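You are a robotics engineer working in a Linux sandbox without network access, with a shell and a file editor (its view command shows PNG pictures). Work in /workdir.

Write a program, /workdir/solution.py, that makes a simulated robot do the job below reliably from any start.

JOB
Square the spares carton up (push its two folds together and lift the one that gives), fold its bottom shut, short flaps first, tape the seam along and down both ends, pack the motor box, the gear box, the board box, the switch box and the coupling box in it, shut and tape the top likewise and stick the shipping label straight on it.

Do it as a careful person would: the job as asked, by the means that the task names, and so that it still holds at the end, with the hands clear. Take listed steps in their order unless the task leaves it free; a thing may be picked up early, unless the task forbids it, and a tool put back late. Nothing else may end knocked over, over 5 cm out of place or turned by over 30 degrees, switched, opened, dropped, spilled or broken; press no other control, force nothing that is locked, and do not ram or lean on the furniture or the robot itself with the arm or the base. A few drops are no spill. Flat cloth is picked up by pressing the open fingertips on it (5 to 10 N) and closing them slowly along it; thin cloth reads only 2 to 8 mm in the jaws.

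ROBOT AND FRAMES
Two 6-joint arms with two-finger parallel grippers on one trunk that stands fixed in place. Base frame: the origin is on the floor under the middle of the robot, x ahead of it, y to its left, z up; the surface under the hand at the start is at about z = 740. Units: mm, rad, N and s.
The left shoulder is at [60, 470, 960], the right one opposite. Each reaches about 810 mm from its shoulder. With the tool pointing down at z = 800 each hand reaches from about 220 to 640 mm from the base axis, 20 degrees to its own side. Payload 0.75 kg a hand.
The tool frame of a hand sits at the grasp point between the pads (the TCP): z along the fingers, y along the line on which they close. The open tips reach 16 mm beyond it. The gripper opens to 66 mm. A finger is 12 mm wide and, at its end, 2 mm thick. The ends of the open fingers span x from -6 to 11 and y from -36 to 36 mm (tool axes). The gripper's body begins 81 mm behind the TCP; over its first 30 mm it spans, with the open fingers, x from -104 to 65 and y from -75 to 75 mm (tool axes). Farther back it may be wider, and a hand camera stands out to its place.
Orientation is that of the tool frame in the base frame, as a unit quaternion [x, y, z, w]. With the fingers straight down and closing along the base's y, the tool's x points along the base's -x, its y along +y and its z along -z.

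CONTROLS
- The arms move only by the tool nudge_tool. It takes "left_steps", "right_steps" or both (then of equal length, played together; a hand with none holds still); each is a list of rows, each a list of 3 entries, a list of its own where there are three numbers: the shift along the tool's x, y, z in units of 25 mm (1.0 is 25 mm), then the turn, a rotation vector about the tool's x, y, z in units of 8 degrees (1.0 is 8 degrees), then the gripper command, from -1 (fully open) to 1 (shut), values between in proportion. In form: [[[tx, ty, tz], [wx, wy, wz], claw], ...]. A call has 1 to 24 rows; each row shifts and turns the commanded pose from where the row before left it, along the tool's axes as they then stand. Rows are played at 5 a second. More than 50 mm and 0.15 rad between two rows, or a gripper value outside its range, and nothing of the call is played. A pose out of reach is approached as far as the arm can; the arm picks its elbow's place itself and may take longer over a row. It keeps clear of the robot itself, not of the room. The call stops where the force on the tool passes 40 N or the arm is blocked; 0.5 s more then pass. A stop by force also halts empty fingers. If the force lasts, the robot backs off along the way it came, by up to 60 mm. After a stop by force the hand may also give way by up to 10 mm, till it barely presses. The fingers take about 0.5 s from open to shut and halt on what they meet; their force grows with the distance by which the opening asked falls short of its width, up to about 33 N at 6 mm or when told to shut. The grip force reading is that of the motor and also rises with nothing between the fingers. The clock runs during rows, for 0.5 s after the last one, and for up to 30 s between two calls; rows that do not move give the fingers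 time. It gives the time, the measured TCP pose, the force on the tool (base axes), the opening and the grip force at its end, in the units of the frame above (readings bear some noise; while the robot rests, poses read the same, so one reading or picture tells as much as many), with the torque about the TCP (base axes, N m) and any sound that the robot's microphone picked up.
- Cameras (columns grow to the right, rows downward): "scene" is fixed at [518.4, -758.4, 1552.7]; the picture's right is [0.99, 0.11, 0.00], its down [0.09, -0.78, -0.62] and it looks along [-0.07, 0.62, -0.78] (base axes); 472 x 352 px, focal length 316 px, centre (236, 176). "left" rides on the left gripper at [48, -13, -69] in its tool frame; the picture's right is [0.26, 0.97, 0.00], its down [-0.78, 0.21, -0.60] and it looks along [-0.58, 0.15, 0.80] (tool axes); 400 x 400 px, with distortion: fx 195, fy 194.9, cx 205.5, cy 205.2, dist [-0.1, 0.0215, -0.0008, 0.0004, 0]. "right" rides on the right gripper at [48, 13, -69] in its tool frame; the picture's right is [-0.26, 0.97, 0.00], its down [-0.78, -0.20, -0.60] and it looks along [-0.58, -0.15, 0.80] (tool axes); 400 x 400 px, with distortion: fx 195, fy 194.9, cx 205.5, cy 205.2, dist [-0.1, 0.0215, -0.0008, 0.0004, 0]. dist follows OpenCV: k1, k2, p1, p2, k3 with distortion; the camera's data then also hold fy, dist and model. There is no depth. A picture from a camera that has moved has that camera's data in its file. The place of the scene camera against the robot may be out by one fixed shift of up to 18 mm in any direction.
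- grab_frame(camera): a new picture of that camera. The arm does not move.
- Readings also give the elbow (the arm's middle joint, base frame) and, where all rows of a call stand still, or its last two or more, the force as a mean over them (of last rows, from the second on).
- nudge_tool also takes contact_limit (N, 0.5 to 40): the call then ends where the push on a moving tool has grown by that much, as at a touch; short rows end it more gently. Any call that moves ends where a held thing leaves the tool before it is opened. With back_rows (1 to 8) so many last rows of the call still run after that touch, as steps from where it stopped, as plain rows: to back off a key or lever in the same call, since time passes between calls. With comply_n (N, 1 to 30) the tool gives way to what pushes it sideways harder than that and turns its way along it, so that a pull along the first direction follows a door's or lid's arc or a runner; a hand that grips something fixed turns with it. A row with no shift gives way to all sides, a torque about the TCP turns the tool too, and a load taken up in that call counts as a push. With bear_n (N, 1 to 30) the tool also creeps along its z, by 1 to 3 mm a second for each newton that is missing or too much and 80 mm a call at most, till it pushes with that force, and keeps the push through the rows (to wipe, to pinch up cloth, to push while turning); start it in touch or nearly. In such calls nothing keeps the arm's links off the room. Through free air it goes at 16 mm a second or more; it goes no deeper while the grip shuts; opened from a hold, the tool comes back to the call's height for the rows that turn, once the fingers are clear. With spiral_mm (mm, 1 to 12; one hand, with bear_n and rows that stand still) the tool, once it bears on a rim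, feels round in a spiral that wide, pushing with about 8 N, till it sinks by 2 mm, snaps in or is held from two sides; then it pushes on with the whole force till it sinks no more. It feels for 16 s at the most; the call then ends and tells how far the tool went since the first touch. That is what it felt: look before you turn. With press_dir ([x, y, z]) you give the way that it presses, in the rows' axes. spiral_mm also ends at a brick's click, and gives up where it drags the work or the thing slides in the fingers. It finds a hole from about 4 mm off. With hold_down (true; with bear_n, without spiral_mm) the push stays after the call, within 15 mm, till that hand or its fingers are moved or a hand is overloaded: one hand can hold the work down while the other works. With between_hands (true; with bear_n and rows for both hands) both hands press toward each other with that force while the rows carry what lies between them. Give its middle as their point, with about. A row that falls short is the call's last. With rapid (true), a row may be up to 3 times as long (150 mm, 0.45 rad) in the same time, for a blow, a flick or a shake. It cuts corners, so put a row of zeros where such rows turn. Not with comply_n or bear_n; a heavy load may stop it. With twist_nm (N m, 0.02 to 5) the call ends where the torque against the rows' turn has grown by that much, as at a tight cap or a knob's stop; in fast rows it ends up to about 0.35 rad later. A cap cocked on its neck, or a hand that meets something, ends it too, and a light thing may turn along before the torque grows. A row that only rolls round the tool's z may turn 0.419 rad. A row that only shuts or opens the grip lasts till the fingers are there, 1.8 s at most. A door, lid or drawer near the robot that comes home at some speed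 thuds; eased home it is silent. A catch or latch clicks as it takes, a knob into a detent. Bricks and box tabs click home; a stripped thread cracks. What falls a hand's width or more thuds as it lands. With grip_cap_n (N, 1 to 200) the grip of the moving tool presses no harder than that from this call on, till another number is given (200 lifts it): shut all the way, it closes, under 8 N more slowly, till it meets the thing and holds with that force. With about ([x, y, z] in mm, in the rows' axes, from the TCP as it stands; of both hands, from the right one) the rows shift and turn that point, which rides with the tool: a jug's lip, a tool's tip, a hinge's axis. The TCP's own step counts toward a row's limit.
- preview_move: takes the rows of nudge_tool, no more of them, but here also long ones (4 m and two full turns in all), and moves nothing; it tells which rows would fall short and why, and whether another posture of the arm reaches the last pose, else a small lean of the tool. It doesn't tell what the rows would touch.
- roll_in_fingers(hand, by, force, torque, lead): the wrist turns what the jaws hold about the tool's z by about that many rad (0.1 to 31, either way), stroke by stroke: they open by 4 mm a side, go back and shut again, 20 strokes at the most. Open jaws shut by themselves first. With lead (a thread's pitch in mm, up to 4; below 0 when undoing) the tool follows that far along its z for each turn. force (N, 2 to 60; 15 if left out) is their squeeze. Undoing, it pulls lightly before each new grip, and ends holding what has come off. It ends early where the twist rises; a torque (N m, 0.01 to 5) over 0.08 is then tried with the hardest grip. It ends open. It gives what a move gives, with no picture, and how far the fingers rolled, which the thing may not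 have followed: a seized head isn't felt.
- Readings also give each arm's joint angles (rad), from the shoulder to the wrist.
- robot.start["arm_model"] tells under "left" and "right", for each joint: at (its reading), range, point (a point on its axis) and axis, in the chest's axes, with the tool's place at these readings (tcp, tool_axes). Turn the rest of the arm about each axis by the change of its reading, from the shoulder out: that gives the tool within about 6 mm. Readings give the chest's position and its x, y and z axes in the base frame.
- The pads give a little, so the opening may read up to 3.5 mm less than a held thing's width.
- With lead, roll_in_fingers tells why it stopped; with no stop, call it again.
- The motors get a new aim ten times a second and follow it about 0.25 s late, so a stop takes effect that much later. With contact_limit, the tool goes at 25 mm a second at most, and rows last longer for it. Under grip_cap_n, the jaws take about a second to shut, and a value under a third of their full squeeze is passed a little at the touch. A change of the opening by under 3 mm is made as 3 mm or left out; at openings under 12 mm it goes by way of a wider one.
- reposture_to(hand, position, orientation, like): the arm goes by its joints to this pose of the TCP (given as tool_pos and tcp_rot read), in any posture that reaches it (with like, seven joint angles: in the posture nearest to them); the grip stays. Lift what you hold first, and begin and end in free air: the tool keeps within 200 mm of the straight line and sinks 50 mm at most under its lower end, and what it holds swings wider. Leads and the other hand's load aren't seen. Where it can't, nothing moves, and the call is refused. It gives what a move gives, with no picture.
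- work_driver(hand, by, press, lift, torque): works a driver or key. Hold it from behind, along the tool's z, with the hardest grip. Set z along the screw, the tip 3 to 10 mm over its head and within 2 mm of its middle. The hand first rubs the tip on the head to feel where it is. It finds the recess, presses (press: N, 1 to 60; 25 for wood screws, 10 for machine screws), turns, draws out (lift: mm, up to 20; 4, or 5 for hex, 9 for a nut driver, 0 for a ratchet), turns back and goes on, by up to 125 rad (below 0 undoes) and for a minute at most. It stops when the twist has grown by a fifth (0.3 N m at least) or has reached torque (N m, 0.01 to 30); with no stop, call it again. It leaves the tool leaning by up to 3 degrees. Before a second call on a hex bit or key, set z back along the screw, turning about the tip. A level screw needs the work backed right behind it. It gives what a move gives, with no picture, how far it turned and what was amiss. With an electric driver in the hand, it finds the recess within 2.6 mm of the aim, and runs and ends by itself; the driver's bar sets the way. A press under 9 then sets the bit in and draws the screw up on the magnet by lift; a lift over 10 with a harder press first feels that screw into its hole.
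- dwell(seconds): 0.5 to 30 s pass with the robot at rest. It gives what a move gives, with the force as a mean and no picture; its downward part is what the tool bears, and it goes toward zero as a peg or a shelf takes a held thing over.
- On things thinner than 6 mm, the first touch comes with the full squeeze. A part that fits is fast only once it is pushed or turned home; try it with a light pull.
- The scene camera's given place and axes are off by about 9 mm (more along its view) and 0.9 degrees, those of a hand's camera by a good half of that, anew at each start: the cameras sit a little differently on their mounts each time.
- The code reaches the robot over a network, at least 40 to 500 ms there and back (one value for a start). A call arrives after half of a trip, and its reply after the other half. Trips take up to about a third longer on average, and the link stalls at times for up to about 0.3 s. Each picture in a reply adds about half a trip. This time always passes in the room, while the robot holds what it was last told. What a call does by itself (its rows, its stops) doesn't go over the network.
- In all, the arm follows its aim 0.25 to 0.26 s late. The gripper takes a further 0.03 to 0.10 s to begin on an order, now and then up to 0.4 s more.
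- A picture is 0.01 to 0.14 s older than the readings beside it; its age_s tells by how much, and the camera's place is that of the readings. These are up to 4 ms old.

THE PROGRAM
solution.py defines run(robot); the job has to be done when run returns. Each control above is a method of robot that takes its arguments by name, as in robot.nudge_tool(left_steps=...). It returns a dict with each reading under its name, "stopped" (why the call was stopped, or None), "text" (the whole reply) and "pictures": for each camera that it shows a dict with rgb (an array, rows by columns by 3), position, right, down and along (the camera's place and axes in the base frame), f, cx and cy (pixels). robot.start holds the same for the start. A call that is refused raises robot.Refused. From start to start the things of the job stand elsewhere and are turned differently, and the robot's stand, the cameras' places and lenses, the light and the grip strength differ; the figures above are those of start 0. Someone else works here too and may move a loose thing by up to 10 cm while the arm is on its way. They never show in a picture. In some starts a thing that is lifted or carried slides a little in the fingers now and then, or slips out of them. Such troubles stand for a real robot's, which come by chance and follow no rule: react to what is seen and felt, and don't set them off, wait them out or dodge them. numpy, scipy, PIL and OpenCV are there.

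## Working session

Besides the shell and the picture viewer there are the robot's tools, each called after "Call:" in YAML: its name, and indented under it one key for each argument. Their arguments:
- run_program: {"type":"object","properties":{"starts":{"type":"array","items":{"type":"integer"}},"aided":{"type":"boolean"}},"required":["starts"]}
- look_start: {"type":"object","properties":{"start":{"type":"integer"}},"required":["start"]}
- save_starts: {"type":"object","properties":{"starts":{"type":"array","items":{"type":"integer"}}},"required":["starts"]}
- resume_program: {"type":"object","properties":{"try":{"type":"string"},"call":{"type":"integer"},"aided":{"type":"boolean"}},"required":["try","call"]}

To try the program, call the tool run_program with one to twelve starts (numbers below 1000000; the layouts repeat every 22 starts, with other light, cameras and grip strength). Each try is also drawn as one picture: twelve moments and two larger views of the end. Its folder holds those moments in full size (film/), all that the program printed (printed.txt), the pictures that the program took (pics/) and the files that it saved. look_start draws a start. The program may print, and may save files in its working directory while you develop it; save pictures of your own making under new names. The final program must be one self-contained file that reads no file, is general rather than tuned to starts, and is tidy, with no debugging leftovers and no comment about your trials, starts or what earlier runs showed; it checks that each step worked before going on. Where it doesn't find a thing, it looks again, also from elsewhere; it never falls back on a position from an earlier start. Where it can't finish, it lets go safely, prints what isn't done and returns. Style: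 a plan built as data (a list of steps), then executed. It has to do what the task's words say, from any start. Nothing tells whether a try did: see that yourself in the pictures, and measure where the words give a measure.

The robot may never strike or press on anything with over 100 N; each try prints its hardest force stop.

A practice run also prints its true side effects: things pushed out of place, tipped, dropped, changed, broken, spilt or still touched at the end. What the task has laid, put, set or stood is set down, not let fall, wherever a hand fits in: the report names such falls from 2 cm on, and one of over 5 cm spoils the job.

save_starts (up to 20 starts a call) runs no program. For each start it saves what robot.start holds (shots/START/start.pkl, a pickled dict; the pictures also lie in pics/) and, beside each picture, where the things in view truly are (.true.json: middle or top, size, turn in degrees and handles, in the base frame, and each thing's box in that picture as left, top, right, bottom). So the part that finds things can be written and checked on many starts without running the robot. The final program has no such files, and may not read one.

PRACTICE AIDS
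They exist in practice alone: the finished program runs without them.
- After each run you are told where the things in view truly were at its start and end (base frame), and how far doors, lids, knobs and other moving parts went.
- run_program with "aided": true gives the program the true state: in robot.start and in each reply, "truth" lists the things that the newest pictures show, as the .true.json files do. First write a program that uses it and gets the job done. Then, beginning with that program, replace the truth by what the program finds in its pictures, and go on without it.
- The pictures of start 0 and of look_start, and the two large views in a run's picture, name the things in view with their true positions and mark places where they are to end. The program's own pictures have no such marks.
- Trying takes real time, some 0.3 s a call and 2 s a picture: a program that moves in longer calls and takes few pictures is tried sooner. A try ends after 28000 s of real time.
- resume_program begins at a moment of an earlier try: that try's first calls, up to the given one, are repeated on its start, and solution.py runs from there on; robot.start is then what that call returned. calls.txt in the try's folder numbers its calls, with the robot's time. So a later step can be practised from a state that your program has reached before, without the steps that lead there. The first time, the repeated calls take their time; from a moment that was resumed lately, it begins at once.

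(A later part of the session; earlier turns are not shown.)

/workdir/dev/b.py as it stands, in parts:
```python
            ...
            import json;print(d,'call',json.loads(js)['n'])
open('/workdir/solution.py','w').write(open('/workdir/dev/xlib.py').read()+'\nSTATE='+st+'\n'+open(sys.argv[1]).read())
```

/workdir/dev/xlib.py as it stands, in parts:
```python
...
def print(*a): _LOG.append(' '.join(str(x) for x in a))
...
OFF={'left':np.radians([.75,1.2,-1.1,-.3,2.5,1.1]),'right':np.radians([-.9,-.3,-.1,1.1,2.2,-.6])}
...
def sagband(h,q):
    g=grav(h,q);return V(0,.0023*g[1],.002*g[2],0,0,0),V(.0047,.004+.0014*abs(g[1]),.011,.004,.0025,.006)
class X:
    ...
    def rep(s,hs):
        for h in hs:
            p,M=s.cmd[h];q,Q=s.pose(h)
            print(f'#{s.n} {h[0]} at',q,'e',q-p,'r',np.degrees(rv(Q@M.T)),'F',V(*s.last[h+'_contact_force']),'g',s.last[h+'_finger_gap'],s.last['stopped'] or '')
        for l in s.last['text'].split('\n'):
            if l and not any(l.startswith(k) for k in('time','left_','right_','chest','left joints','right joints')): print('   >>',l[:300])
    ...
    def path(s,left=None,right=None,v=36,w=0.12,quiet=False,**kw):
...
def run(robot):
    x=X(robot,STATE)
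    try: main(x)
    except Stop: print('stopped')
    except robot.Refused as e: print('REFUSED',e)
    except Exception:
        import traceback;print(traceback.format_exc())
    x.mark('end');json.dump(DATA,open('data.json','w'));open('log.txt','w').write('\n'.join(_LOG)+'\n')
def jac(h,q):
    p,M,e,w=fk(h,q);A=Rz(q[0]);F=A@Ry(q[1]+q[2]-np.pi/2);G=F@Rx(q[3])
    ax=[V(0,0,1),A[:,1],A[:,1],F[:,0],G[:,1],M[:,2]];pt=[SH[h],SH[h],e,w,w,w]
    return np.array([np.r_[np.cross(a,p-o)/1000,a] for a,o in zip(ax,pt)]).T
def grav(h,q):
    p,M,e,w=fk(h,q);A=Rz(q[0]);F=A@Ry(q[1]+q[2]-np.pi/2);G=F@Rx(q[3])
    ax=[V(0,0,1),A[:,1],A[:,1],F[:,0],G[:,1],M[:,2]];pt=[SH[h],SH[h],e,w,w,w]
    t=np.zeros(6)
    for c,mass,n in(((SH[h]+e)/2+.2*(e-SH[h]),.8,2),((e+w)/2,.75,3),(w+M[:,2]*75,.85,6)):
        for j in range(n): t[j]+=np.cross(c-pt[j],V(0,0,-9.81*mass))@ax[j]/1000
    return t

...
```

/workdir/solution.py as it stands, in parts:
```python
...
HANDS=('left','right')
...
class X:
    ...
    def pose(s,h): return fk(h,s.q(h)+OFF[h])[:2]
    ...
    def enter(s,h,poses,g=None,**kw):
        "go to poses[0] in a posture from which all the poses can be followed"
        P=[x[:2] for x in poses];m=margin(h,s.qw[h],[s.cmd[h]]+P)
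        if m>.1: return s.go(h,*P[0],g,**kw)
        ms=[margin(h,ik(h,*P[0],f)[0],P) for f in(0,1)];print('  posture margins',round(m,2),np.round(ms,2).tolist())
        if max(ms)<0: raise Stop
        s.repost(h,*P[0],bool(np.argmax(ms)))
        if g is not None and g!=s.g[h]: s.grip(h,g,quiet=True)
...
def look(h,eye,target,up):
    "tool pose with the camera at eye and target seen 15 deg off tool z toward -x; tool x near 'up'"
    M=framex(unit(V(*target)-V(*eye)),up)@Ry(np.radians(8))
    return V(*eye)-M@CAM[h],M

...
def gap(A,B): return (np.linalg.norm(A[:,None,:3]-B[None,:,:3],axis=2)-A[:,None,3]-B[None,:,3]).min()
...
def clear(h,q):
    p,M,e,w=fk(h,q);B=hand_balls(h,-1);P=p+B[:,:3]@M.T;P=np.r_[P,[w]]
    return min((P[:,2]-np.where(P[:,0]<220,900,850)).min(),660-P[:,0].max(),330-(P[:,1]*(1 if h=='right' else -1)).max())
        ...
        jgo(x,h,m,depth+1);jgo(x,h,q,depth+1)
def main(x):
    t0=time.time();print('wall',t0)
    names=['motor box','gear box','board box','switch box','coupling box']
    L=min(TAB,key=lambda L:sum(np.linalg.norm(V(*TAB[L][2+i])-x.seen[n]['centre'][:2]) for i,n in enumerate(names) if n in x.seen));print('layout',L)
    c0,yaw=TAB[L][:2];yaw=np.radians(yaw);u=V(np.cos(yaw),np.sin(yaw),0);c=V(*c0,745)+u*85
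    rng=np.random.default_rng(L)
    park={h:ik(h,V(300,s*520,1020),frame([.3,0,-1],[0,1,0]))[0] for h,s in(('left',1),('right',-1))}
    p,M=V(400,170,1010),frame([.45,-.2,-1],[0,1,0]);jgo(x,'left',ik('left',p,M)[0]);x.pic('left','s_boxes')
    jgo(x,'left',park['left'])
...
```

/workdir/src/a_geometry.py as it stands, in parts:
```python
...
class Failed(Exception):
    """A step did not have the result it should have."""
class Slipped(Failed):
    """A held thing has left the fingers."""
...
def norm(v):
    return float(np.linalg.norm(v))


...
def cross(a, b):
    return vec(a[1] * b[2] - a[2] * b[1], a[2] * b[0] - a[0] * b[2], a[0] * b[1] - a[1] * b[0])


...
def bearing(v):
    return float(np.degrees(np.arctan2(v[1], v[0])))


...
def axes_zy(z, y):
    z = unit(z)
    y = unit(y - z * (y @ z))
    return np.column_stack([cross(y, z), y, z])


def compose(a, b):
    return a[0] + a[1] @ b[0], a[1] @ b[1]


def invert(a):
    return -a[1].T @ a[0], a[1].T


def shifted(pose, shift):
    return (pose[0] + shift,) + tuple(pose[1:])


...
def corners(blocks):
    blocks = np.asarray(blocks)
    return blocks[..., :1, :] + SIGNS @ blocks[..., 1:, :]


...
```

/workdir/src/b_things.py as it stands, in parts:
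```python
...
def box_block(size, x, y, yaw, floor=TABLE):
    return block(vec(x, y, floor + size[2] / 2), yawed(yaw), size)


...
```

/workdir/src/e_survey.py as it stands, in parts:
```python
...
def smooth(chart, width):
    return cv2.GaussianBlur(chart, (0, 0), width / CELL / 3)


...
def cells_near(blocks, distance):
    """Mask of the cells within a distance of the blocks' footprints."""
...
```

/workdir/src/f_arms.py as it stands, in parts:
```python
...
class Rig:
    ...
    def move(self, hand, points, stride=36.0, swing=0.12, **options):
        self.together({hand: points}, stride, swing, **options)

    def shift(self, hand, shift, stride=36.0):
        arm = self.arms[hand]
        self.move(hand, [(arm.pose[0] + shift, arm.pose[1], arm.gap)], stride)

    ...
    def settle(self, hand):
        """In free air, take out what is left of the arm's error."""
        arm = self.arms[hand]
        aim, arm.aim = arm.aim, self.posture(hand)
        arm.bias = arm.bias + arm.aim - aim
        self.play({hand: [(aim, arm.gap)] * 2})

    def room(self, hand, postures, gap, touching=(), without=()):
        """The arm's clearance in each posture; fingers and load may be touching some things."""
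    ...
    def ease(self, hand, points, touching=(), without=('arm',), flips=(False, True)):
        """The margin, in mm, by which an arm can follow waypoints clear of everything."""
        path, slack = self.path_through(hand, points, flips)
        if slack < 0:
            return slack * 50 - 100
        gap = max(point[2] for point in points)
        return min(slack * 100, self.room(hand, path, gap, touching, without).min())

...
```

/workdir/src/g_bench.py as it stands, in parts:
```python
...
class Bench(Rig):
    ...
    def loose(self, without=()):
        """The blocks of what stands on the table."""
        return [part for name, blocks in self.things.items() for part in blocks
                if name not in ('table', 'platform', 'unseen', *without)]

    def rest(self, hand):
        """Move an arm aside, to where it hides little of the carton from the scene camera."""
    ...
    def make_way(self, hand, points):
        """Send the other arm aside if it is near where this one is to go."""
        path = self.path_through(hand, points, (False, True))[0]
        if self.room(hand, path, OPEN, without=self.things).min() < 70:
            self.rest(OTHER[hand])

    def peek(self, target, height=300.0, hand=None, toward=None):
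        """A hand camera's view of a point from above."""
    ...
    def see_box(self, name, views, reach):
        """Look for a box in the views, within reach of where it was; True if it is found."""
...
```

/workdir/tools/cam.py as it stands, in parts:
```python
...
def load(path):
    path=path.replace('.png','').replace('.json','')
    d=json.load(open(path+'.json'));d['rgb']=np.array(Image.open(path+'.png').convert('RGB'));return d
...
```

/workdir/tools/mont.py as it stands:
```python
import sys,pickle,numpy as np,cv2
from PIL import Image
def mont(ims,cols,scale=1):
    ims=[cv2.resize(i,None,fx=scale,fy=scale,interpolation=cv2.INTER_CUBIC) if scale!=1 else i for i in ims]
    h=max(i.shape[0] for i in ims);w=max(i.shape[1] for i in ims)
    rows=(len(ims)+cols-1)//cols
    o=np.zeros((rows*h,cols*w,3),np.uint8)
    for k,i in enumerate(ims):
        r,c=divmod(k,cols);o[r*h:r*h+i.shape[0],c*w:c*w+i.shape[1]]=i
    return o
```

View /workdir/v/a.png

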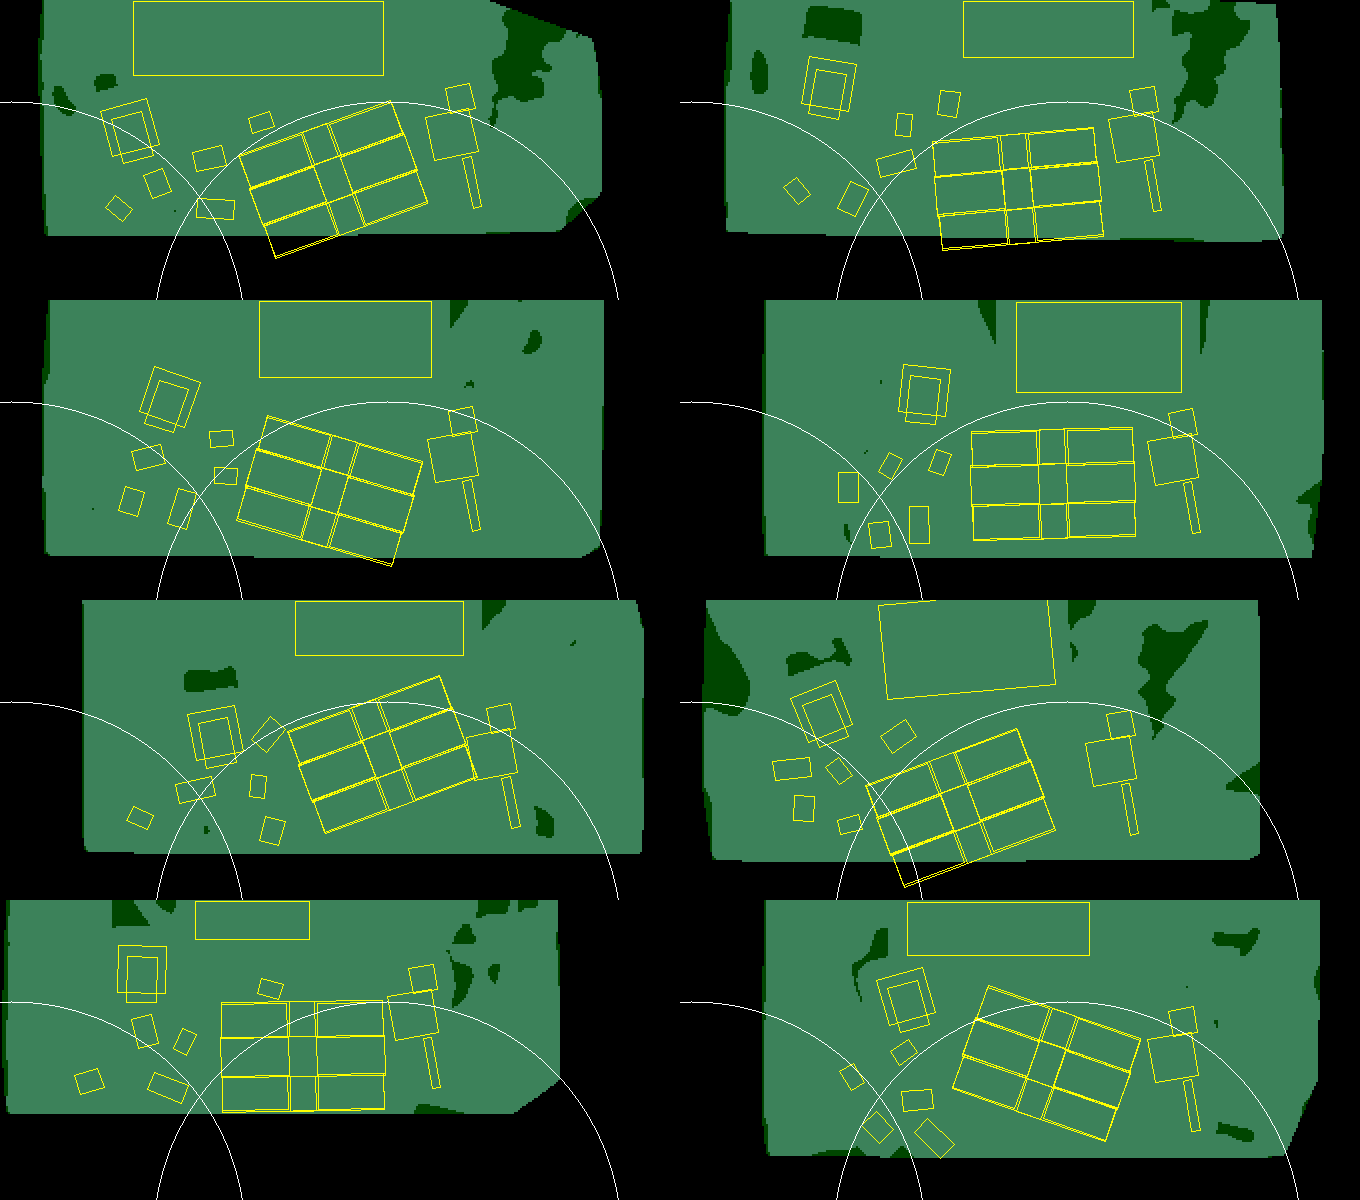

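```bash
cd /workdir
cat > src/i_boxes.py <<'E'


# ------------------------------------------------------------ steps: boxes

UPRIGHT = (False,)


def size_of(box):
    return 2 * np.linalg.norm(box[1:], axis=1)


def frame_of(box):
    return box[0], box[1:].T * 2 / size_of(box)


def box_grips(size):
    """Tool poses in a box's frame, with the width they grip, the most upright first."""
    for lean, side, sign in itertools.product((0, 12, -12, 24, -24, 34, -34, 44, -44), (1, 0),
                                              (1, -1)):
        if size[side] < 58:
            jaws = np.eye(3)[side] * sign
            axes = axes_zy(cross(UP, jaws) * sin(lean) - UP * cos(lean), jaws)
            height = max(size[2] - 20, 5.5 + TIP * cos(lean) + 6 * abs(sin(lean)))
            yield (UP * (height - size[2] / 2), axes), size[side]


def onto(box, grip, gap, rise):
    """Waypoints from above a box down to a grip on it."""
    position, axes = compose(frame_of(box), grip)
    return [(position + UP * rise, axes, gap), (position, axes, gap)]


@dataclass
class Carry:
    """How a box is to be gripped, and where it is to be set down from how high."""
    grip: tuple
    width: float
    place: np.ndarray
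    rise: float


def plan_carry(bench, hand, name, places, rise=60.0, leeway=6.0):
    """The most upright grip with which the box can go to the first of the places, or None."""
    box, without = bench.things[name][0], ('arm', name)
    grips = [(grip, width) for grip, width in box_grips(size_of(box))
             if bench.ease(hand, onto(box, grip, OPEN, 70), ['table'], without, UPRIGHT) > 3]
    for place, (grip, width) in itertools.product(places, grips):
        way = onto(place, grip, width + 12, rise)
        if bench.ease(hand, way, ['table'], without, UPRIGHT) > leeway:
            return Carry(grip, width, place, rise)
    return None


def search_box(bench, name):
    """Look for a box that is not where it was, from ever more places."""
    last, views = bench.things[name][0][0], []
    for offset in ((0, 0), (0, -170), (0, 170), (0, -400), (0, 400), (0, -650)):
        target = vec(np.clip(last[0], 380, 560), np.clip(last[1] + offset[1], -950, 350), TABLE)
        views += [bench.peek(target), bench.look('scene')]
        if bench.see_box(name, views, 130) or bench.see_box(name, views, 900):
            return
    raise Failed(f'the {name} is not to be seen')


def take_box(bench, hand, name, carry):
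    """Look at the box from just above, grip it and lift it."""
    arm, box = bench.arms[hand], bench.things[name][0]
    way = onto(box, carry.grip, OPEN, 70)
    bench.make_way(hand, way)
    bench.enter(hand, way, UPRIGHT)
    if not bench.see_box(name, [bench.look(hand)], 60):
        search_box(bench, name)
        raise Failed(f'the {name} was not where it had been')
    seen = bench.things[name][0]
    seen[1:3] *= np.sign(seen[1] @ box[1])
    if np.abs(corners(seen) - corners(box)).max() > 22:
        raise Failed(f'the {name} has been moved')
    above, down = onto(seen, carry.grip, OPEN, 30)
    bench.move(hand, [above], 20)
    bench.settle(hand)
    bench.move(hand, [down], 8)
    if norm(bench.lag(hand)) > 8:
        raise Failed(f'the fingers did not get round the {name}')
    bench.grip(hand, SHUT)
    if abs(bench.gap(hand) + 1 - carry.width) > 4.5:
        raise Failed(f'the fingers did not close on the {name}')
    size = size_of(seen)
    middle, axes = invert(carry.grip)
    ends = np.linspace(-1, 1, 3)[:, None] * axes[:, 0] * (size[0] - size[1]) / 2
    arm.held = np.insert(middle + ends, 3, np.hypot(*size[1:]) / 2 + 2, axis=1)
    bench.shift(hand, UP * 75, 15)


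def set_box_down(bench, hand, name, carry):
    arm = bench.arms[hand]
    above, down = onto(carry.place, carry.grip, SHUT, carry.rise)
    bench.things['carried'], bench.things[name] = bench.things[name], []
    try:
        del bench.things['carried']
        bench.make_way(hand, [above, down])
        bench.enter(hand, [above, down], UPRIGHT)
        bench.settle(hand)
        bench.move(hand, [shifted(down, UP * 18)], 16)
        if abs(bench.gap(hand) + 1 - carry.width) > 5:
            raise Slipped(f'the {name} is gone from the fingers')
    finally:
        bench.things[name] = [box_block(size_of(carry.place), *bench.pose(hand)[0][:2], 0)]
    bench.move(hand, [shifted(down, UP * -2.5)], 5)
    bench.grip(hand, min(OPEN, carry.width + 14))
    arm.held, bench.things[name] = NOTHING, [carry.place]
    bench.shift(hand, UP * 30, 10)
    bench.shift(hand, UP * (carry.rise - 28), 25)


def carry_box(bench, hand, name, carry):
    take_box(bench, hand, name, carry)
    try:
        set_box_down(bench, hand, name, carry)
    except Slipped:
        back_off(bench)
        search_box(bench, name)
        raise


def free_spots(bench, name, room):
    """Bare cells, 15 mm apart, where a box has room."""
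    free = (bench.depth > 55) & (smooth(bench.clear.astype(np.float32), 60) > 0.9)
    free &= ~cells_near(bench.loose([name]), room) & ~cells_near(bench.things['gun'], 88)
    return GRID[::3, ::3][free[::3, ::3]]


def parking_places(bench, name):
    """Places beyond the tape gun, nearest to the right arm first."""
    size, shoulder = size_of(bench.things[name][0]), SHOULDER['right'][:2]
    spots = [spot for spot in free_spots(bench, name, 62) if spot[1] < bench.gun[1]]
    spots.sort(key=lambda spot: norm(spot - shoulder))
    return [box_block(size, *spot, bearing(spot - shoulder) + more)
            for spot in spots[:40] for more in (0, 180)]


def relay_places(bench, name):
    """Places between the arms, from which the right hand can take the box on."""
    size = size_of(bench.things[name][0])
    spots = sorted(free_spots(bench, name, 68), key=lambda spot: norm(spot - (300, 0)))
    return [box_block(size, *spot, bearing(spot - SHOULDER['right'][:2]) + more)
            for spot in spots[:30] for more in (0, 180)]


def parked(bench, name):
    return bench.things[name][0][0][1] < bench.gun[1] - 40


def park_box(bench):
    """Move one more box beyond the tape gun, by way of the left hand if need be."""
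    names = sorted((name for name in BOXES if not parked(bench, name)),
                   key=lambda name: norm(bench.things[name][0][0] - SHOULDER['right']))
    for hand, name in itertools.chain(*(itertools.product([hand], names) for hand in HANDS[::-1])):
        places = (parking_places if hand == 'right' else relay_places)(bench, name)
        carry = plan_carry(bench, hand, name, places)
        if carry:
            carry_box(bench, hand, name, carry)
            if hand == 'left':
                bench.rest(hand)
                carry = plan_carry(bench, 'right', name, parking_places(bench, name))
                if not carry:
                    raise Failed(f'the right hand cannot take the {name} on')
                carry_box(bench, 'right', name, carry)
            return
    if names:
        raise Failed('out of reach: ' + ', '.join(names))
E
python3 - <<'E'
p='/workdir/src/i_boxes.py';s=open(p).read()
s=s.replace("""    bench.things['carried'], bench.things[name] = bench.things[name], []
    try:
        del bench.things['carried']
""","""    bench.things[name] = []
    try:
""")
s=s.replace("""    for offset in ((0, 0), (0, -170), (0, 170), (0, -400), (0, 400), (0, -650)):
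        target = vec(np.clip(last[0], 380, 560), np.clip(last[1] + offset[1], -950, 350), TABLE)""","""    for offset in (0, -170, 170, -400, 400, -650):
        target = vec(np.clip(last[0], 380, 560), np.clip(last[1] + offset, -950, 350), TABLE)""")
open(p,'w').write(s)
E
```

```text
(no output)
```

```bash
cd /workdir; cat > /tmp/k.py <<'E'
import sys;sys.path[:0]=['/workdir/dev']
from lib import *
import xlib
np.set_printoptions(precision=4)
X=[];Y=[];G=[]
for f in sorted(glob.glob('runs/0[2-6]*_start1/data.json')):
    r=int(f[5:8])
    if r<20 or r>47: continue
    if 'learn' in open(f.replace('data.json','solution.py')).read().split('def main')[-1]: continue
    for d in json.load(open(f)):
        for h in d['want']:
            q=joints_of(d['read'],h);w=vec(*d['want'][h]);sag,band=xlib.sagband(h,w)
            if abs(q[4])<.5 or w[2]<.5: continue
            e=w-xlib.OFF[h]+band*vec(*d['dir'][h])-q
            tau=xlib.jac(h,q).T@np.r_[d['read'][h+'_contact_force'],d['read'][h+'_torque']]
            X.append(e);Y.append(tau);G.append(xlib.grav(h,q))
X,Y,G=map(np.array,(X,Y,G));print(len(X))
for j in range(6):
    A=np.c_[X[:,j],G[:,j],np.ones(len(X))];w=np.ones(len(X))
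    for it in range(10):
        c=np.linalg.lstsq(A*w[:,None],Y[:,j]*w,rcond=None)[0];r=A@c-Y[:,j];w=1/np.sqrt(1+(r/(1.5*np.median(np.abs(r))))**2)
    print(j,c,'res',np.median(np.abs(r)),'sdY',Y[:,j].std(),'sdX',X[:,j].std())
E
python3 /tmp/k.py
```

```text
Traceback (most recent call last):
  File "/tmp/k.py", line 12, in <module>
    q=joints_of(d['read'],h);w=vec(*d['want'][h]);sag,band=xlib.sagband(h,w)
      ^^^^^^^^^
NameError: name 'joints_of' is not defined. Did you mean: 'joints'?
```

```bash
cd /workdir; ls -la; ls src dev tools; wc -l src/*.py dev/*.py tools/*.py
```

```text
total 76
drwxr-xr-x 10 agent agent  4096 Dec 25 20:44 .
drwxr-xr-x 22 root  root   4096 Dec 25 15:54 ..
drwxr-xr-x  2 agent agent  4096 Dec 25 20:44 dev
drwxr-xr-x  2 agent agent  4096 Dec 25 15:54 pics
drwxr-xr-x 69 agent agent  4096 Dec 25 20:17 runs
drwxr-xr-x 82 agent agent  4096 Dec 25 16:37 shots
-rw-r--r--  1 agent agent 20664 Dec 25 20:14 solution.py
drwxr-xr-x  2 agent agent  4096 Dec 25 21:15 src
drwxr-xr-x  3 agent agent  4096 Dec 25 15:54 start0
drwxr-xr-x  2 agent agent  4096 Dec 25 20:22 tools
drwxr-xr-x  2 agent agent  4096 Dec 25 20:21 v
dev:
b.py
cl.py
e1.py
e10.py
e11.py
e12.py
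e13.py
e14.py
e15.py
e16.py
e17.py
e18.py
e19.py
e2.py
e20.py
e21.py
e22.py
e23.py
e24.py
e25.py
e26.py
e27.py
e28.py
e29.py
e3.py
e30.py
e31.py
e32.py
e33.py
e4.py
e40.py
e5.py
e6.py
e7.py
e8.py
e9.py
geo.py
gunlib.py
lib.py
p
stand.py
xlib.py

src:
a_geometry.py
b_things.py
c_vision.py
d_calibration.py
e_survey.py
f_arms.py
g_bench.py
h_prepare.py
i_boxes.py

tools:
cam.py
jerr.py
jerr2.py
jfit.py
k.py
kfit.py
kfit2.py
kfit3.py
m.py
mont.py
plot.py
pnp.py
pnp2.py
top.py
truth.py
   276 src/a_geometry.py
   139 src/b_things.py
   224 src/c_vision.py
   134 src/d_calibration.py
   158 src/e_survey.py
   237 src/f_arms.py
   116 src/g_bench.py
    83 src/h_prepare.py
   169 src/i_boxes.py
    12 dev/b.py
    37 dev/cl.py
    22 dev/e1.py
    21 dev/e10.py
    28 dev/e11.py
    17 dev/e12.py
     7 dev/e13.py
    30 dev/e14.py
    41 dev/e15.py
    27 dev/e16.py
    45 dev/e17.py
    45 dev/e18.py
    44 dev/e19.py
    15 dev/e2.py
    56 dev/e20.py
    49 dev/e21.py
    53 dev/e22.py
    62 dev/e23.py
    59 dev/e24.py
    56 dev/e25.py
    56 dev/e26.py
    57 dev/e27.py
    62 dev/e28.py
    59 dev/e29.py
    17 dev/e3.py
    62 dev/e30.py
    64 dev/e31.py
    63 dev/e32.py
    60 dev/e33.py
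    19 dev/e4.py
    86 dev/e40.py
    20 dev/e5.py
     5 dev/e6.py
    11 dev/e7.py
     7 dev/e8.py
    17 dev/e9.py
    37 dev/geo.py
    17 dev/gunlib.py
    25 dev/lib.py
    21 dev/stand.py
   219 dev/xlib.py
    34 tools/cam.py
    19 tools/jerr.py
    20 tools/jerr2.py
    36 tools/jfit.py
     6 tools/k.py
    27 tools/kfit.py
    36 tools/kfit2.py
    37 tools/kfit3.py
    17 tools/m.py
    10 tools/mont.py
    12 tools/plot.py
    43 tools/pnp.py
    14 tools/pnp2.py
    16 tools/top.py
    11 tools/truth.py
  3584 total
```

```bash
cd /workdir; cat src/a_geometry.py src/b_things.py
```

```text
"""Erect, tape, pack, close and label the spares carton with two arms.

Lengths are in mm. Joint angles are in rad, all other angles in degrees.
A pose is (position, axes), with the frame's axes as the columns of a matrix.
"""
import copy
import itertools
from dataclasses import dataclass, replace

import cv2
import numpy as np
from scipy.ndimage import map_coordinates, uniform_filter1d
from scipy.optimize import least_squares
from scipy.spatial.transform import Rotation

HANDS = ('left', 'right')
OTHER = {'left': 'right', 'right': 'left'}
TABLE = 740.0
UP = np.array([0.0, 0.0, 1.0])
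SIGNS = np.array(list(itertools.product((-1.0, 1.0), repeat=3)))


class Failed(Exception):
    """A step did not have the result it should have."""


class Slipped(Failed):
    """A held thing has left the fingers."""


# ---------------------------------------------------------------- geometry

def vec(*values):
    return np.array(values, float)


def norm(v):
    return float(np.linalg.norm(v))


def unit(v):
    return np.asarray(v, float) / norm(v)


def cross(a, b):
    return vec(a[1] * b[2] - a[2] * b[1], a[2] * b[0] - a[0] * b[2], a[0] * b[1] - a[1] * b[0])


def sin(degrees):
    return np.sin(np.radians(degrees))


def cos(degrees):
    return np.cos(np.radians(degrees))


def heading(yaw, dip=0.0):
    """Unit vector along the compass angle yaw, pointing down by dip."""
    return vec(cos(yaw) * cos(dip), sin(yaw) * cos(dip), -sin(dip))


def bearing(v):
    return float(np.degrees(np.arctan2(v[1], v[0])))


def ramp(value, zero, one):
    return np.clip((value - zero) / (one - zero), 0, 1)


def turn(axis, rad):
    """Rotation about coordinate axis 0, 1 or 2; rad may be an array."""
    i, j = (axis + 1) % 3, (axis + 2) % 3
    m = np.zeros(np.shape(rad) + (3, 3))
    m[..., axis, axis] = 1
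    m[..., i, i] = m[..., j, j] = np.cos(rad)
    m[..., j, i] = np.sin(rad)
    m[..., i, j] = -m[..., j, i]
    return m


def yawed(yaw):
    return turn(2, np.radians(yaw))


def spin(rotation_vector):
    return cv2.Rodrigues(np.array(rotation_vector, float))[0]


def spin_of(axes):
    return Rotation.from_matrix(axes).as_rotvec()


def axes_zx(z, x):
    z = unit(z)
    x = unit(x - z * (x @ z))
    return np.column_stack([x, cross(z, x), z])


def axes_zy(z, y):
    z = unit(z)
    y = unit(y - z * (y @ z))
    return np.column_stack([cross(y, z), y, z])


def compose(a, b):
    return a[0] + a[1] @ b[0], a[1] @ b[1]


def invert(a):
    return -a[1].T @ a[0], a[1].T


def shifted(pose, shift):
    return (pose[0] + shift,) + tuple(pose[1:])


def between(a, b, stride, swing):
    """Poses from a (left out) to b, at most stride mm and swing rad apart."""
    return blend(a, b, step_count(a, b, stride, swing))


def step_count(a, b, stride, swing):
    need = max(norm(b[0] - a[0]) / stride, norm(spin_of(a[1].T @ b[1])) / swing)
    return max(1, int(np.ceil(need - 1e-6)))


def blend(a, b, count):
    twist = spin_of(a[1].T @ b[1])
    return [(a[0] + (b[0] - a[0]) * t, a[1] @ spin(twist * t))
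            for t in np.arange(1, count + 1) / count]


def block(centre, axes, size):
    """A cuboid as four rows: its centre and its three half edges."""
    return np.vstack([centre, (axes * np.asarray(size, float) / 2).T])


def corners(blocks):
    blocks = np.asarray(blocks)
    return blocks[..., :1, :] + SIGNS @ blocks[..., 1:, :]


def room_to_blocks(balls, blocks):
    """Distance of each ball (x, y, z, radius) from the nearest block."""
    blocks = np.asarray(blocks)
    half = np.linalg.norm(blocks[:, 1:], axis=2)
    edges = blocks[:, 1:] / half[..., None]
    along = (balls[..., :3] @ edges.reshape(-1, 3).T).reshape(balls.shape[:-1] + half.shape)
    out = np.abs(along - np.einsum('nij,nj->ni', edges, blocks[:, 0])) - half
    distance = np.linalg.norm(np.maximum(out, 0), axis=-1) + np.minimum(out.max(-1), 0)
    return distance.min(-1) - balls[..., 3]


def room_to_balls(balls, others):
    """Distance of each ball from the nearest of the other balls."""
    a, b = balls[..., :3], others[:, :3]
    square = (a * a).sum(-1)[..., None] + (b * b).sum(-1) - 2 * a @ b.T
    return (np.sqrt(np.maximum(square, 0)) - others[:, 3]).min(-1) - balls[..., 3]


# -------------------------------------------------------------- kinematics

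SHOULDER = {'left': vec(60, 470, 960), 'right': vec(60, -470, 960)}
MIRROR = {'left': vec(-1, 1, 1, -1, 1, -1), 'right': np.ones(6)}
CAMERA = {'left': vec(48, -13, -69), 'right': vec(48, 13, -69)}
UPPER_ARM, FOREARM, HAND_LENGTH, CRANK = 305.9, 300.0, 199.7, 0.1974
REACH = 600.0
LOWEST = vec(-3.054, -1.815, 0.035, -3.054, -1.833, -3.054)
HIGHEST = vec(3.054, 1.222, 3.107, 3.054, 2.199, 3.054)
TOOL_IN_WRIST = np.array([[0, 0, 1.0], [0, 1, 0], [-1, 0, 0]])
OPEN, SHUT = 66.0, 0.0
TIP = 16.0
PLATFORM = block(vec(-120, 0, 783), np.eye(3), (600, 1400, 100))


def joints(reading, hand):
    angles = reading[f'{hand}_joint angles']
    return vec(*angles[:2], *angles[3:]) * MIRROR[hand]


def links(hand, q):
    """Tool position and axes, elbow, wrist and joint axes; q may be a stack of postures."""
    q = np.asarray(q, float)
    waist = turn(2, q[..., 0])
    elbow = SHOULDER[hand] + (waist @ turn(1, q[..., 1] + CRANK))[..., 2] * UPPER_ARM
    forearm = waist @ turn(1, q[..., 1] + q[..., 2] - np.pi / 2)
    wrist = elbow + forearm[..., 0] * FOREARM
    rolled = forearm @ turn(0, q[..., 3])
    axes = rolled @ turn(1, q[..., 4]) @ turn(0, q[..., 5]) @ TOOL_IN_WRIST
    hinges = (waist[..., 2], waist[..., 1], waist[..., 1], forearm[..., 0], rolled[..., 1],
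              axes[..., 2])
    return wrist + axes[..., 2] * HAND_LENGTH, axes, elbow, wrist, hinges


def forward(hand, q):
    return links(hand, q)[:2]


def inverse(hand, pose, flipped):
    """Joint angles for a tool pose, and how far the wrist is from the shoulder."""
    wrist = pose[0] - pose[1][:, 2] * HAND_LENGTH - SHOULDER[hand]
    span = norm(wrist)
    length = np.clip(span, 20, UPPER_ARM + FOREARM - 1e-6)
    slope = np.arctan2(np.hypot(wrist[0], wrist[1]), wrist[2])
    inner = np.arccos((UPPER_ARM ** 2 + length ** 2 - FOREARM ** 2) / (2 * UPPER_ARM * length))
    outer = np.arccos((FOREARM ** 2 + length ** 2 - UPPER_ARM ** 2) / (2 * FOREARM * length))
    waist, shoulder = np.arctan2(wrist[1], wrist[0]), slope - inner - CRANK
    elbow = slope + outer - shoulder
    rest = (turn(2, waist) @ turn(1, shoulder + elbow - np.pi / 2)).T @ pose[1] @ TOOL_IN_WRIST.T
    side = -1 if flipped else 1
    bend = side * np.arccos(np.clip(rest[0, 0], -1, 1))
    roll = np.arctan2(side * rest[1, 0], -side * rest[2, 0])
    twist = np.arctan2(side * rest[0, 1], side * rest[0, 2])
    return vec(waist, shoulder, elbow, roll, bend, twist), span


def follow(hand, poses, flipped):
    """Postures along straight moves through the poses, and their slack (below 0: impossible)."""
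    fine = [poses[0]] + [p for a, b in zip(poses, poses[1:]) for p in between(a, b, 30, 0.15)]
    path, spans = zip(*(inverse(hand, pose, flipped) for pose in fine))
    path = np.array(path)
    jump = np.abs(np.diff(path, axis=0)).max(initial=0)
    slack = min((path - LOWEST).min(), (HIGHEST - path).min(), (REACH - max(spans)) / 50,
                np.abs(path[:, 4]).min() - 0.15, (0.6 - jump) * 2)
    return path, slack


def weight_torque(hand, q, weights):
    """Joint torques (N m) of weights given as (point, kg, number of joints that carry it)."""
    _, _, elbow, wrist, hinges = links(hand, q)
    pivots = [SHOULDER[hand]] * 2 + [elbow] + [wrist] * 3
    torque = np.zeros(6)
    for point, mass, joints in weights:
        for j in range(joints):
            torque[j] += cross(point - pivots[j], -UP) @ hinges[j] * mass * 0.00981
    return torque


def hand_balls(hand, gap):
    """The gripper as balls in its tool frame; the first FINGER_BALLS are the fingers."""
    balls = []
    for z, side in itertools.product((13, 4, -6, -18, -32, -46, -62), (-1, 1)):
        share = min(1, (TIP - z) / 64)
        radius = 1 + 10 * share
        spread = (6 + 22 * share if z > -55 else 19) - radius
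        balls += [(x + 1, side * (gap / 2 + 6 * share + radius), z, radius + 1)
                  for x in (-spread, 0, spread)]
    balls += [(x, y, -91, 15) for x in (-7, 7) for y in np.linspace(-63, 63, 7)]
    balls += [(-8, 0, -122, 28), (-8, 0, -150, 28), (0, 0, -180, 26), (0, 0, -200, 28),
              (-45, 0, -115, 20), (-62, 0, -110, 21), (-82, 0, -107, 27),
              (30, CAMERA[hand][1], -84, 9), (49, CAMERA[hand][1], -75, 14)]
    return np.array(balls, float)


FINGER_BALLS = 42
FOREARM_BALLS = np.array([(0.12, 36), (0.25, 38), (0.38, 30), (0.5, 26), (0.62, 26), (0.75, 30),
                          (0.88, 36), (1, 40)])
UPPER_ARM_BALLS = np.array([(0.15, 36), (0.3, 36), (0.45, 36), (0.6, 36), (0.75, 36), (0.9, 40)])


def arm_balls(hand, q, on_tool):
    """The whole arm as balls in the base frame, beginning with the balls on_tool."""
    position, axes, elbow, wrist, _ = (np.asarray(part) for part in links(hand, q))
    centres = [position[..., None, :] + on_tool[:, :3] @ np.swapaxes(axes, -1, -2)]
    for start, end, balls in ((wrist, elbow, FOREARM_BALLS),
                              (elbow, SHOULDER[hand], UPPER_ARM_BALLS)):
        centres.append(start[..., None, :] + balls[:, :1] * (end - start)[..., None, :])
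    centres = np.concatenate(centres, axis=-2)
    radii = np.concatenate([on_tool[:, 3], FOREARM_BALLS[:, 1], UPPER_ARM_BALLS[:, 1]])
    radii = np.broadcast_to(radii[:, None], centres.shape[:-1] + (1,))
    return np.concatenate([centres, radii], axis=-1)


def at_tip(point, axes, gap, across=0.0):
    """Waypoint that puts the fingers' end (across: along the jaws' line) on a point."""
    return point - axes @ vec(0, across, TIP), axes, gap


# ------------------------------------------------------------------ things

BOXES = {'motor box': ('blue', (92, 48, 46)), 'gear box': ('yellow', (62, 50, 32)),
         'board box': ('green', (75, 50, 22)), 'switch box': ('red', (56, 40, 26)),
         'coupling box': ('white', (56, 38, 30))}
LENGTH, WIDTH, BOARD, FLAP = 240.0, 170.0, 4.0, 86.0
LONG_CREASE, SHORT_CREASE = 50.5, 46.5
SIDES = ('left', 'right', 'front', 'back')
FEEDER_SIZE, LABEL_SIZE, LABEL_AHEAD = (118, 120, 75), (114, 76), 25.0


@dataclass
class Carton:
    """The carton as a tube with a flap at either end of each wall.

    Its axes run toward the left (short) wall, toward the front (long) wall and along the tube,
    toward the upper flaps. The flaps' angles are in the order of SIDES; 90 is shut.
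    """
    centre: np.ndarray
    axes: np.ndarray
    opening: float = 90.0
    upper: tuple = (0, 0, 0, 0)
    lower: tuple = (0, 0, 0, 0)

    @classmethod
    def lying(cls, x, y, yaw, opening):
        """Lying on the long wall whose middle is at (x, y); yaw points to its left."""
        left = heading(yaw)
        rise = UP * sin(opening) - left * cos(opening)
        centre = vec(x, y, TABLE + BOARD) + rise * WIDTH / 2
        return cls(centre, np.column_stack([left, -UP, cross(UP, left)]), opening)

    @classmethod
    def standing(cls, x, y, yaw, opening=90.0, upper=(0, 0, 0, 0), shut_below=False):
        height = LONG_CREASE + (1 if shut_below else FLAP + 1)
        return cls(vec(x, y, TABLE + height), yawed(yaw), opening, tuple(upper),
                   (90 * shut_below,) * 4)

    @property
    def yaw(self):
        return bearing(self.axes[:, 0])

    def wall(self, side):
        """Middle of a wall's inner face, its outward normal, direction, length and half height."""
        left, front, _ = self.axes.T
        across = front * sin(self.opening) + left * cos(self.opening)
        if side in ('left', 'right'):
            sign = 1 if side == 'left' else -1
            outward = sign * (left * sin(self.opening) - front * cos(self.opening))
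            return self.centre + sign * left * LENGTH / 2, outward, across, WIDTH, SHORT_CREASE
        sign = 1 if side == 'front' else -1
        return self.centre + sign * across * WIDTH / 2, sign * front, left, LENGTH, LONG_CREASE

    def blocks(self):
        """The four walls, then the upper and the lower flaps."""
        walls, flaps, axis = [], {1: [], -1: []}, self.axes[:, 2]
        for side, upper, lower in zip(SIDES, self.upper, self.lower):
            middle, outward, along, length, half = self.wall(side)
            walls.append([middle + outward * BOARD / 2, along * length / 2, axis * half,
                          outward * BOARD / 2])
            for end, angle in ((1, upper), (-1, lower)):
                radial = end * axis * cos(angle) - outward * sin(angle)
                face = outward * cos(angle) + end * axis * sin(angle)
                crease = middle + outward * BOARD / 2 + end * axis * (half - sin(angle))
                flaps[end].append([crease + radial * FLAP / 2, along * (length / 2 - 3),
                                   radial * FLAP / 2, face * BOARD / 2])
        return np.array(walls + flaps[1] + flaps[-1])

    def folded(self, **angles):
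        return replace(self, upper=tuple(angles.get(s, a) for s, a in zip(SIDES, self.upper)))

    def at(self, left, front, above):
        """A point given along the carton's axes, from the middle of its shut upper face."""
        return self.centre + self.axes @ vec(left, front, above + LONG_CREASE + 1)

    def flap(self, side, angle, along, radius):
        """A point inside an upper flap, with the flap's radial, normal and crease directions."""
        middle, outward, crease, _, half = self.wall(side)
        axis = self.axes[:, 2]
        radial = axis * cos(angle) - outward * sin(angle)
        point = middle + outward * BOARD / 2 + axis * half + crease * along + radial * radius
        return point, radial, outward * cos(angle) + axis * sin(angle), crease

    def pinch(self, side, angle, along, lean, camera, gap=SHUT, press=0.0):
        """Waypoint that holds a flap by its faces at a fold angle.

        The hand leans along the crease; camera (1 or -1) is the way along it that its camera is on.
        """
        point, radial, _, crease = self.flap(side, angle, along, 70)
        axes = axes_zx(-radial * cos(lean) - crease * sin(lean), crease * camera)
        return point - UP * press, axes, gap

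    def stroke(self, side, angle, along, lean, camera, tilt, gap, radius=56):
        """Waypoint with the hand as in a pinch at angle tilt and its outer fingertip on the flap."""
        axes = self.pinch(side, tilt, along, lean, camera)[1]
        point, _, normal, _ = self.flap(side, angle, along, radius)
        outer = np.sign(axes[:, 1] @ self.flap(side, tilt, along, radius)[2])
        return at_tip(point + normal * BOARD / 2, axes, gap, outer * gap / 2)


def box_block(size, x, y, yaw, floor=TABLE):
    return block(vec(x, y, floor + size[2] / 2), yawed(yaw), size)


def label_block(x, y, yaw):
    """The label on its feeder; yaw points from the free end to the feeder's back."""
    return box_block(LABEL_SIZE + (0.4,), x, y, yaw, TABLE + FEEDER_SIZE[2])


def feeder_block(x, y, yaw):
    return box_block(FEEDER_SIZE, *(vec(x, y, 0) + heading(yaw) * LABEL_AHEAD)[:2], yaw)


# The tape gun's frame: x from the handle to the roller, z along the roll's axle.
GUN_HEIGHT = 29.0
ROLL, ROLLER = vec(38, 7.5, 0), vec(141.5, -50.5, 0)
HANDLE = block(vec(-89, -17, 0), np.eye(3), (128, 22, 32))
HUB = np.array([ROLL + heading(a) * 37 + UP * 26 for a in range(0, 360, 15)])
GUN_BALLS = np.array(
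    [(*ROLLER[:2], z, 12) for z in (-14, 0, 14)]
    + [(*(ROLL + heading(a) * 40)[:2], z, 15) for a in range(0, 360, 30) for z in (-12, 12)]
    + [(x, -17, 0, 16) for x in np.linspace(-140, -30, 7)]
    + [(x, y, z, 10) for x, y in ((128, -22), (110, -35), (110, -10)) for z in (-18, 18)], float)


def gun_lying(x, y, yaw):
    return vec(x, y, TABLE + GUN_HEIGHT), yawed(yaw)


def gun_red_parts(pose):
    return [pose[0] + part @ pose[1].T for part in (corners(HANDLE), HUB)]


def gun_blocks(pose):
    parts = (HANDLE, block(ROLL, np.eye(3), (110, 110, 58)),
             block(vec(122, -32, 0), np.eye(3), (64, 62, 58)))
    return [np.vstack([pose[0] + pose[1] @ part[0], part[1:] @ pose[1].T]) for part in parts]
```

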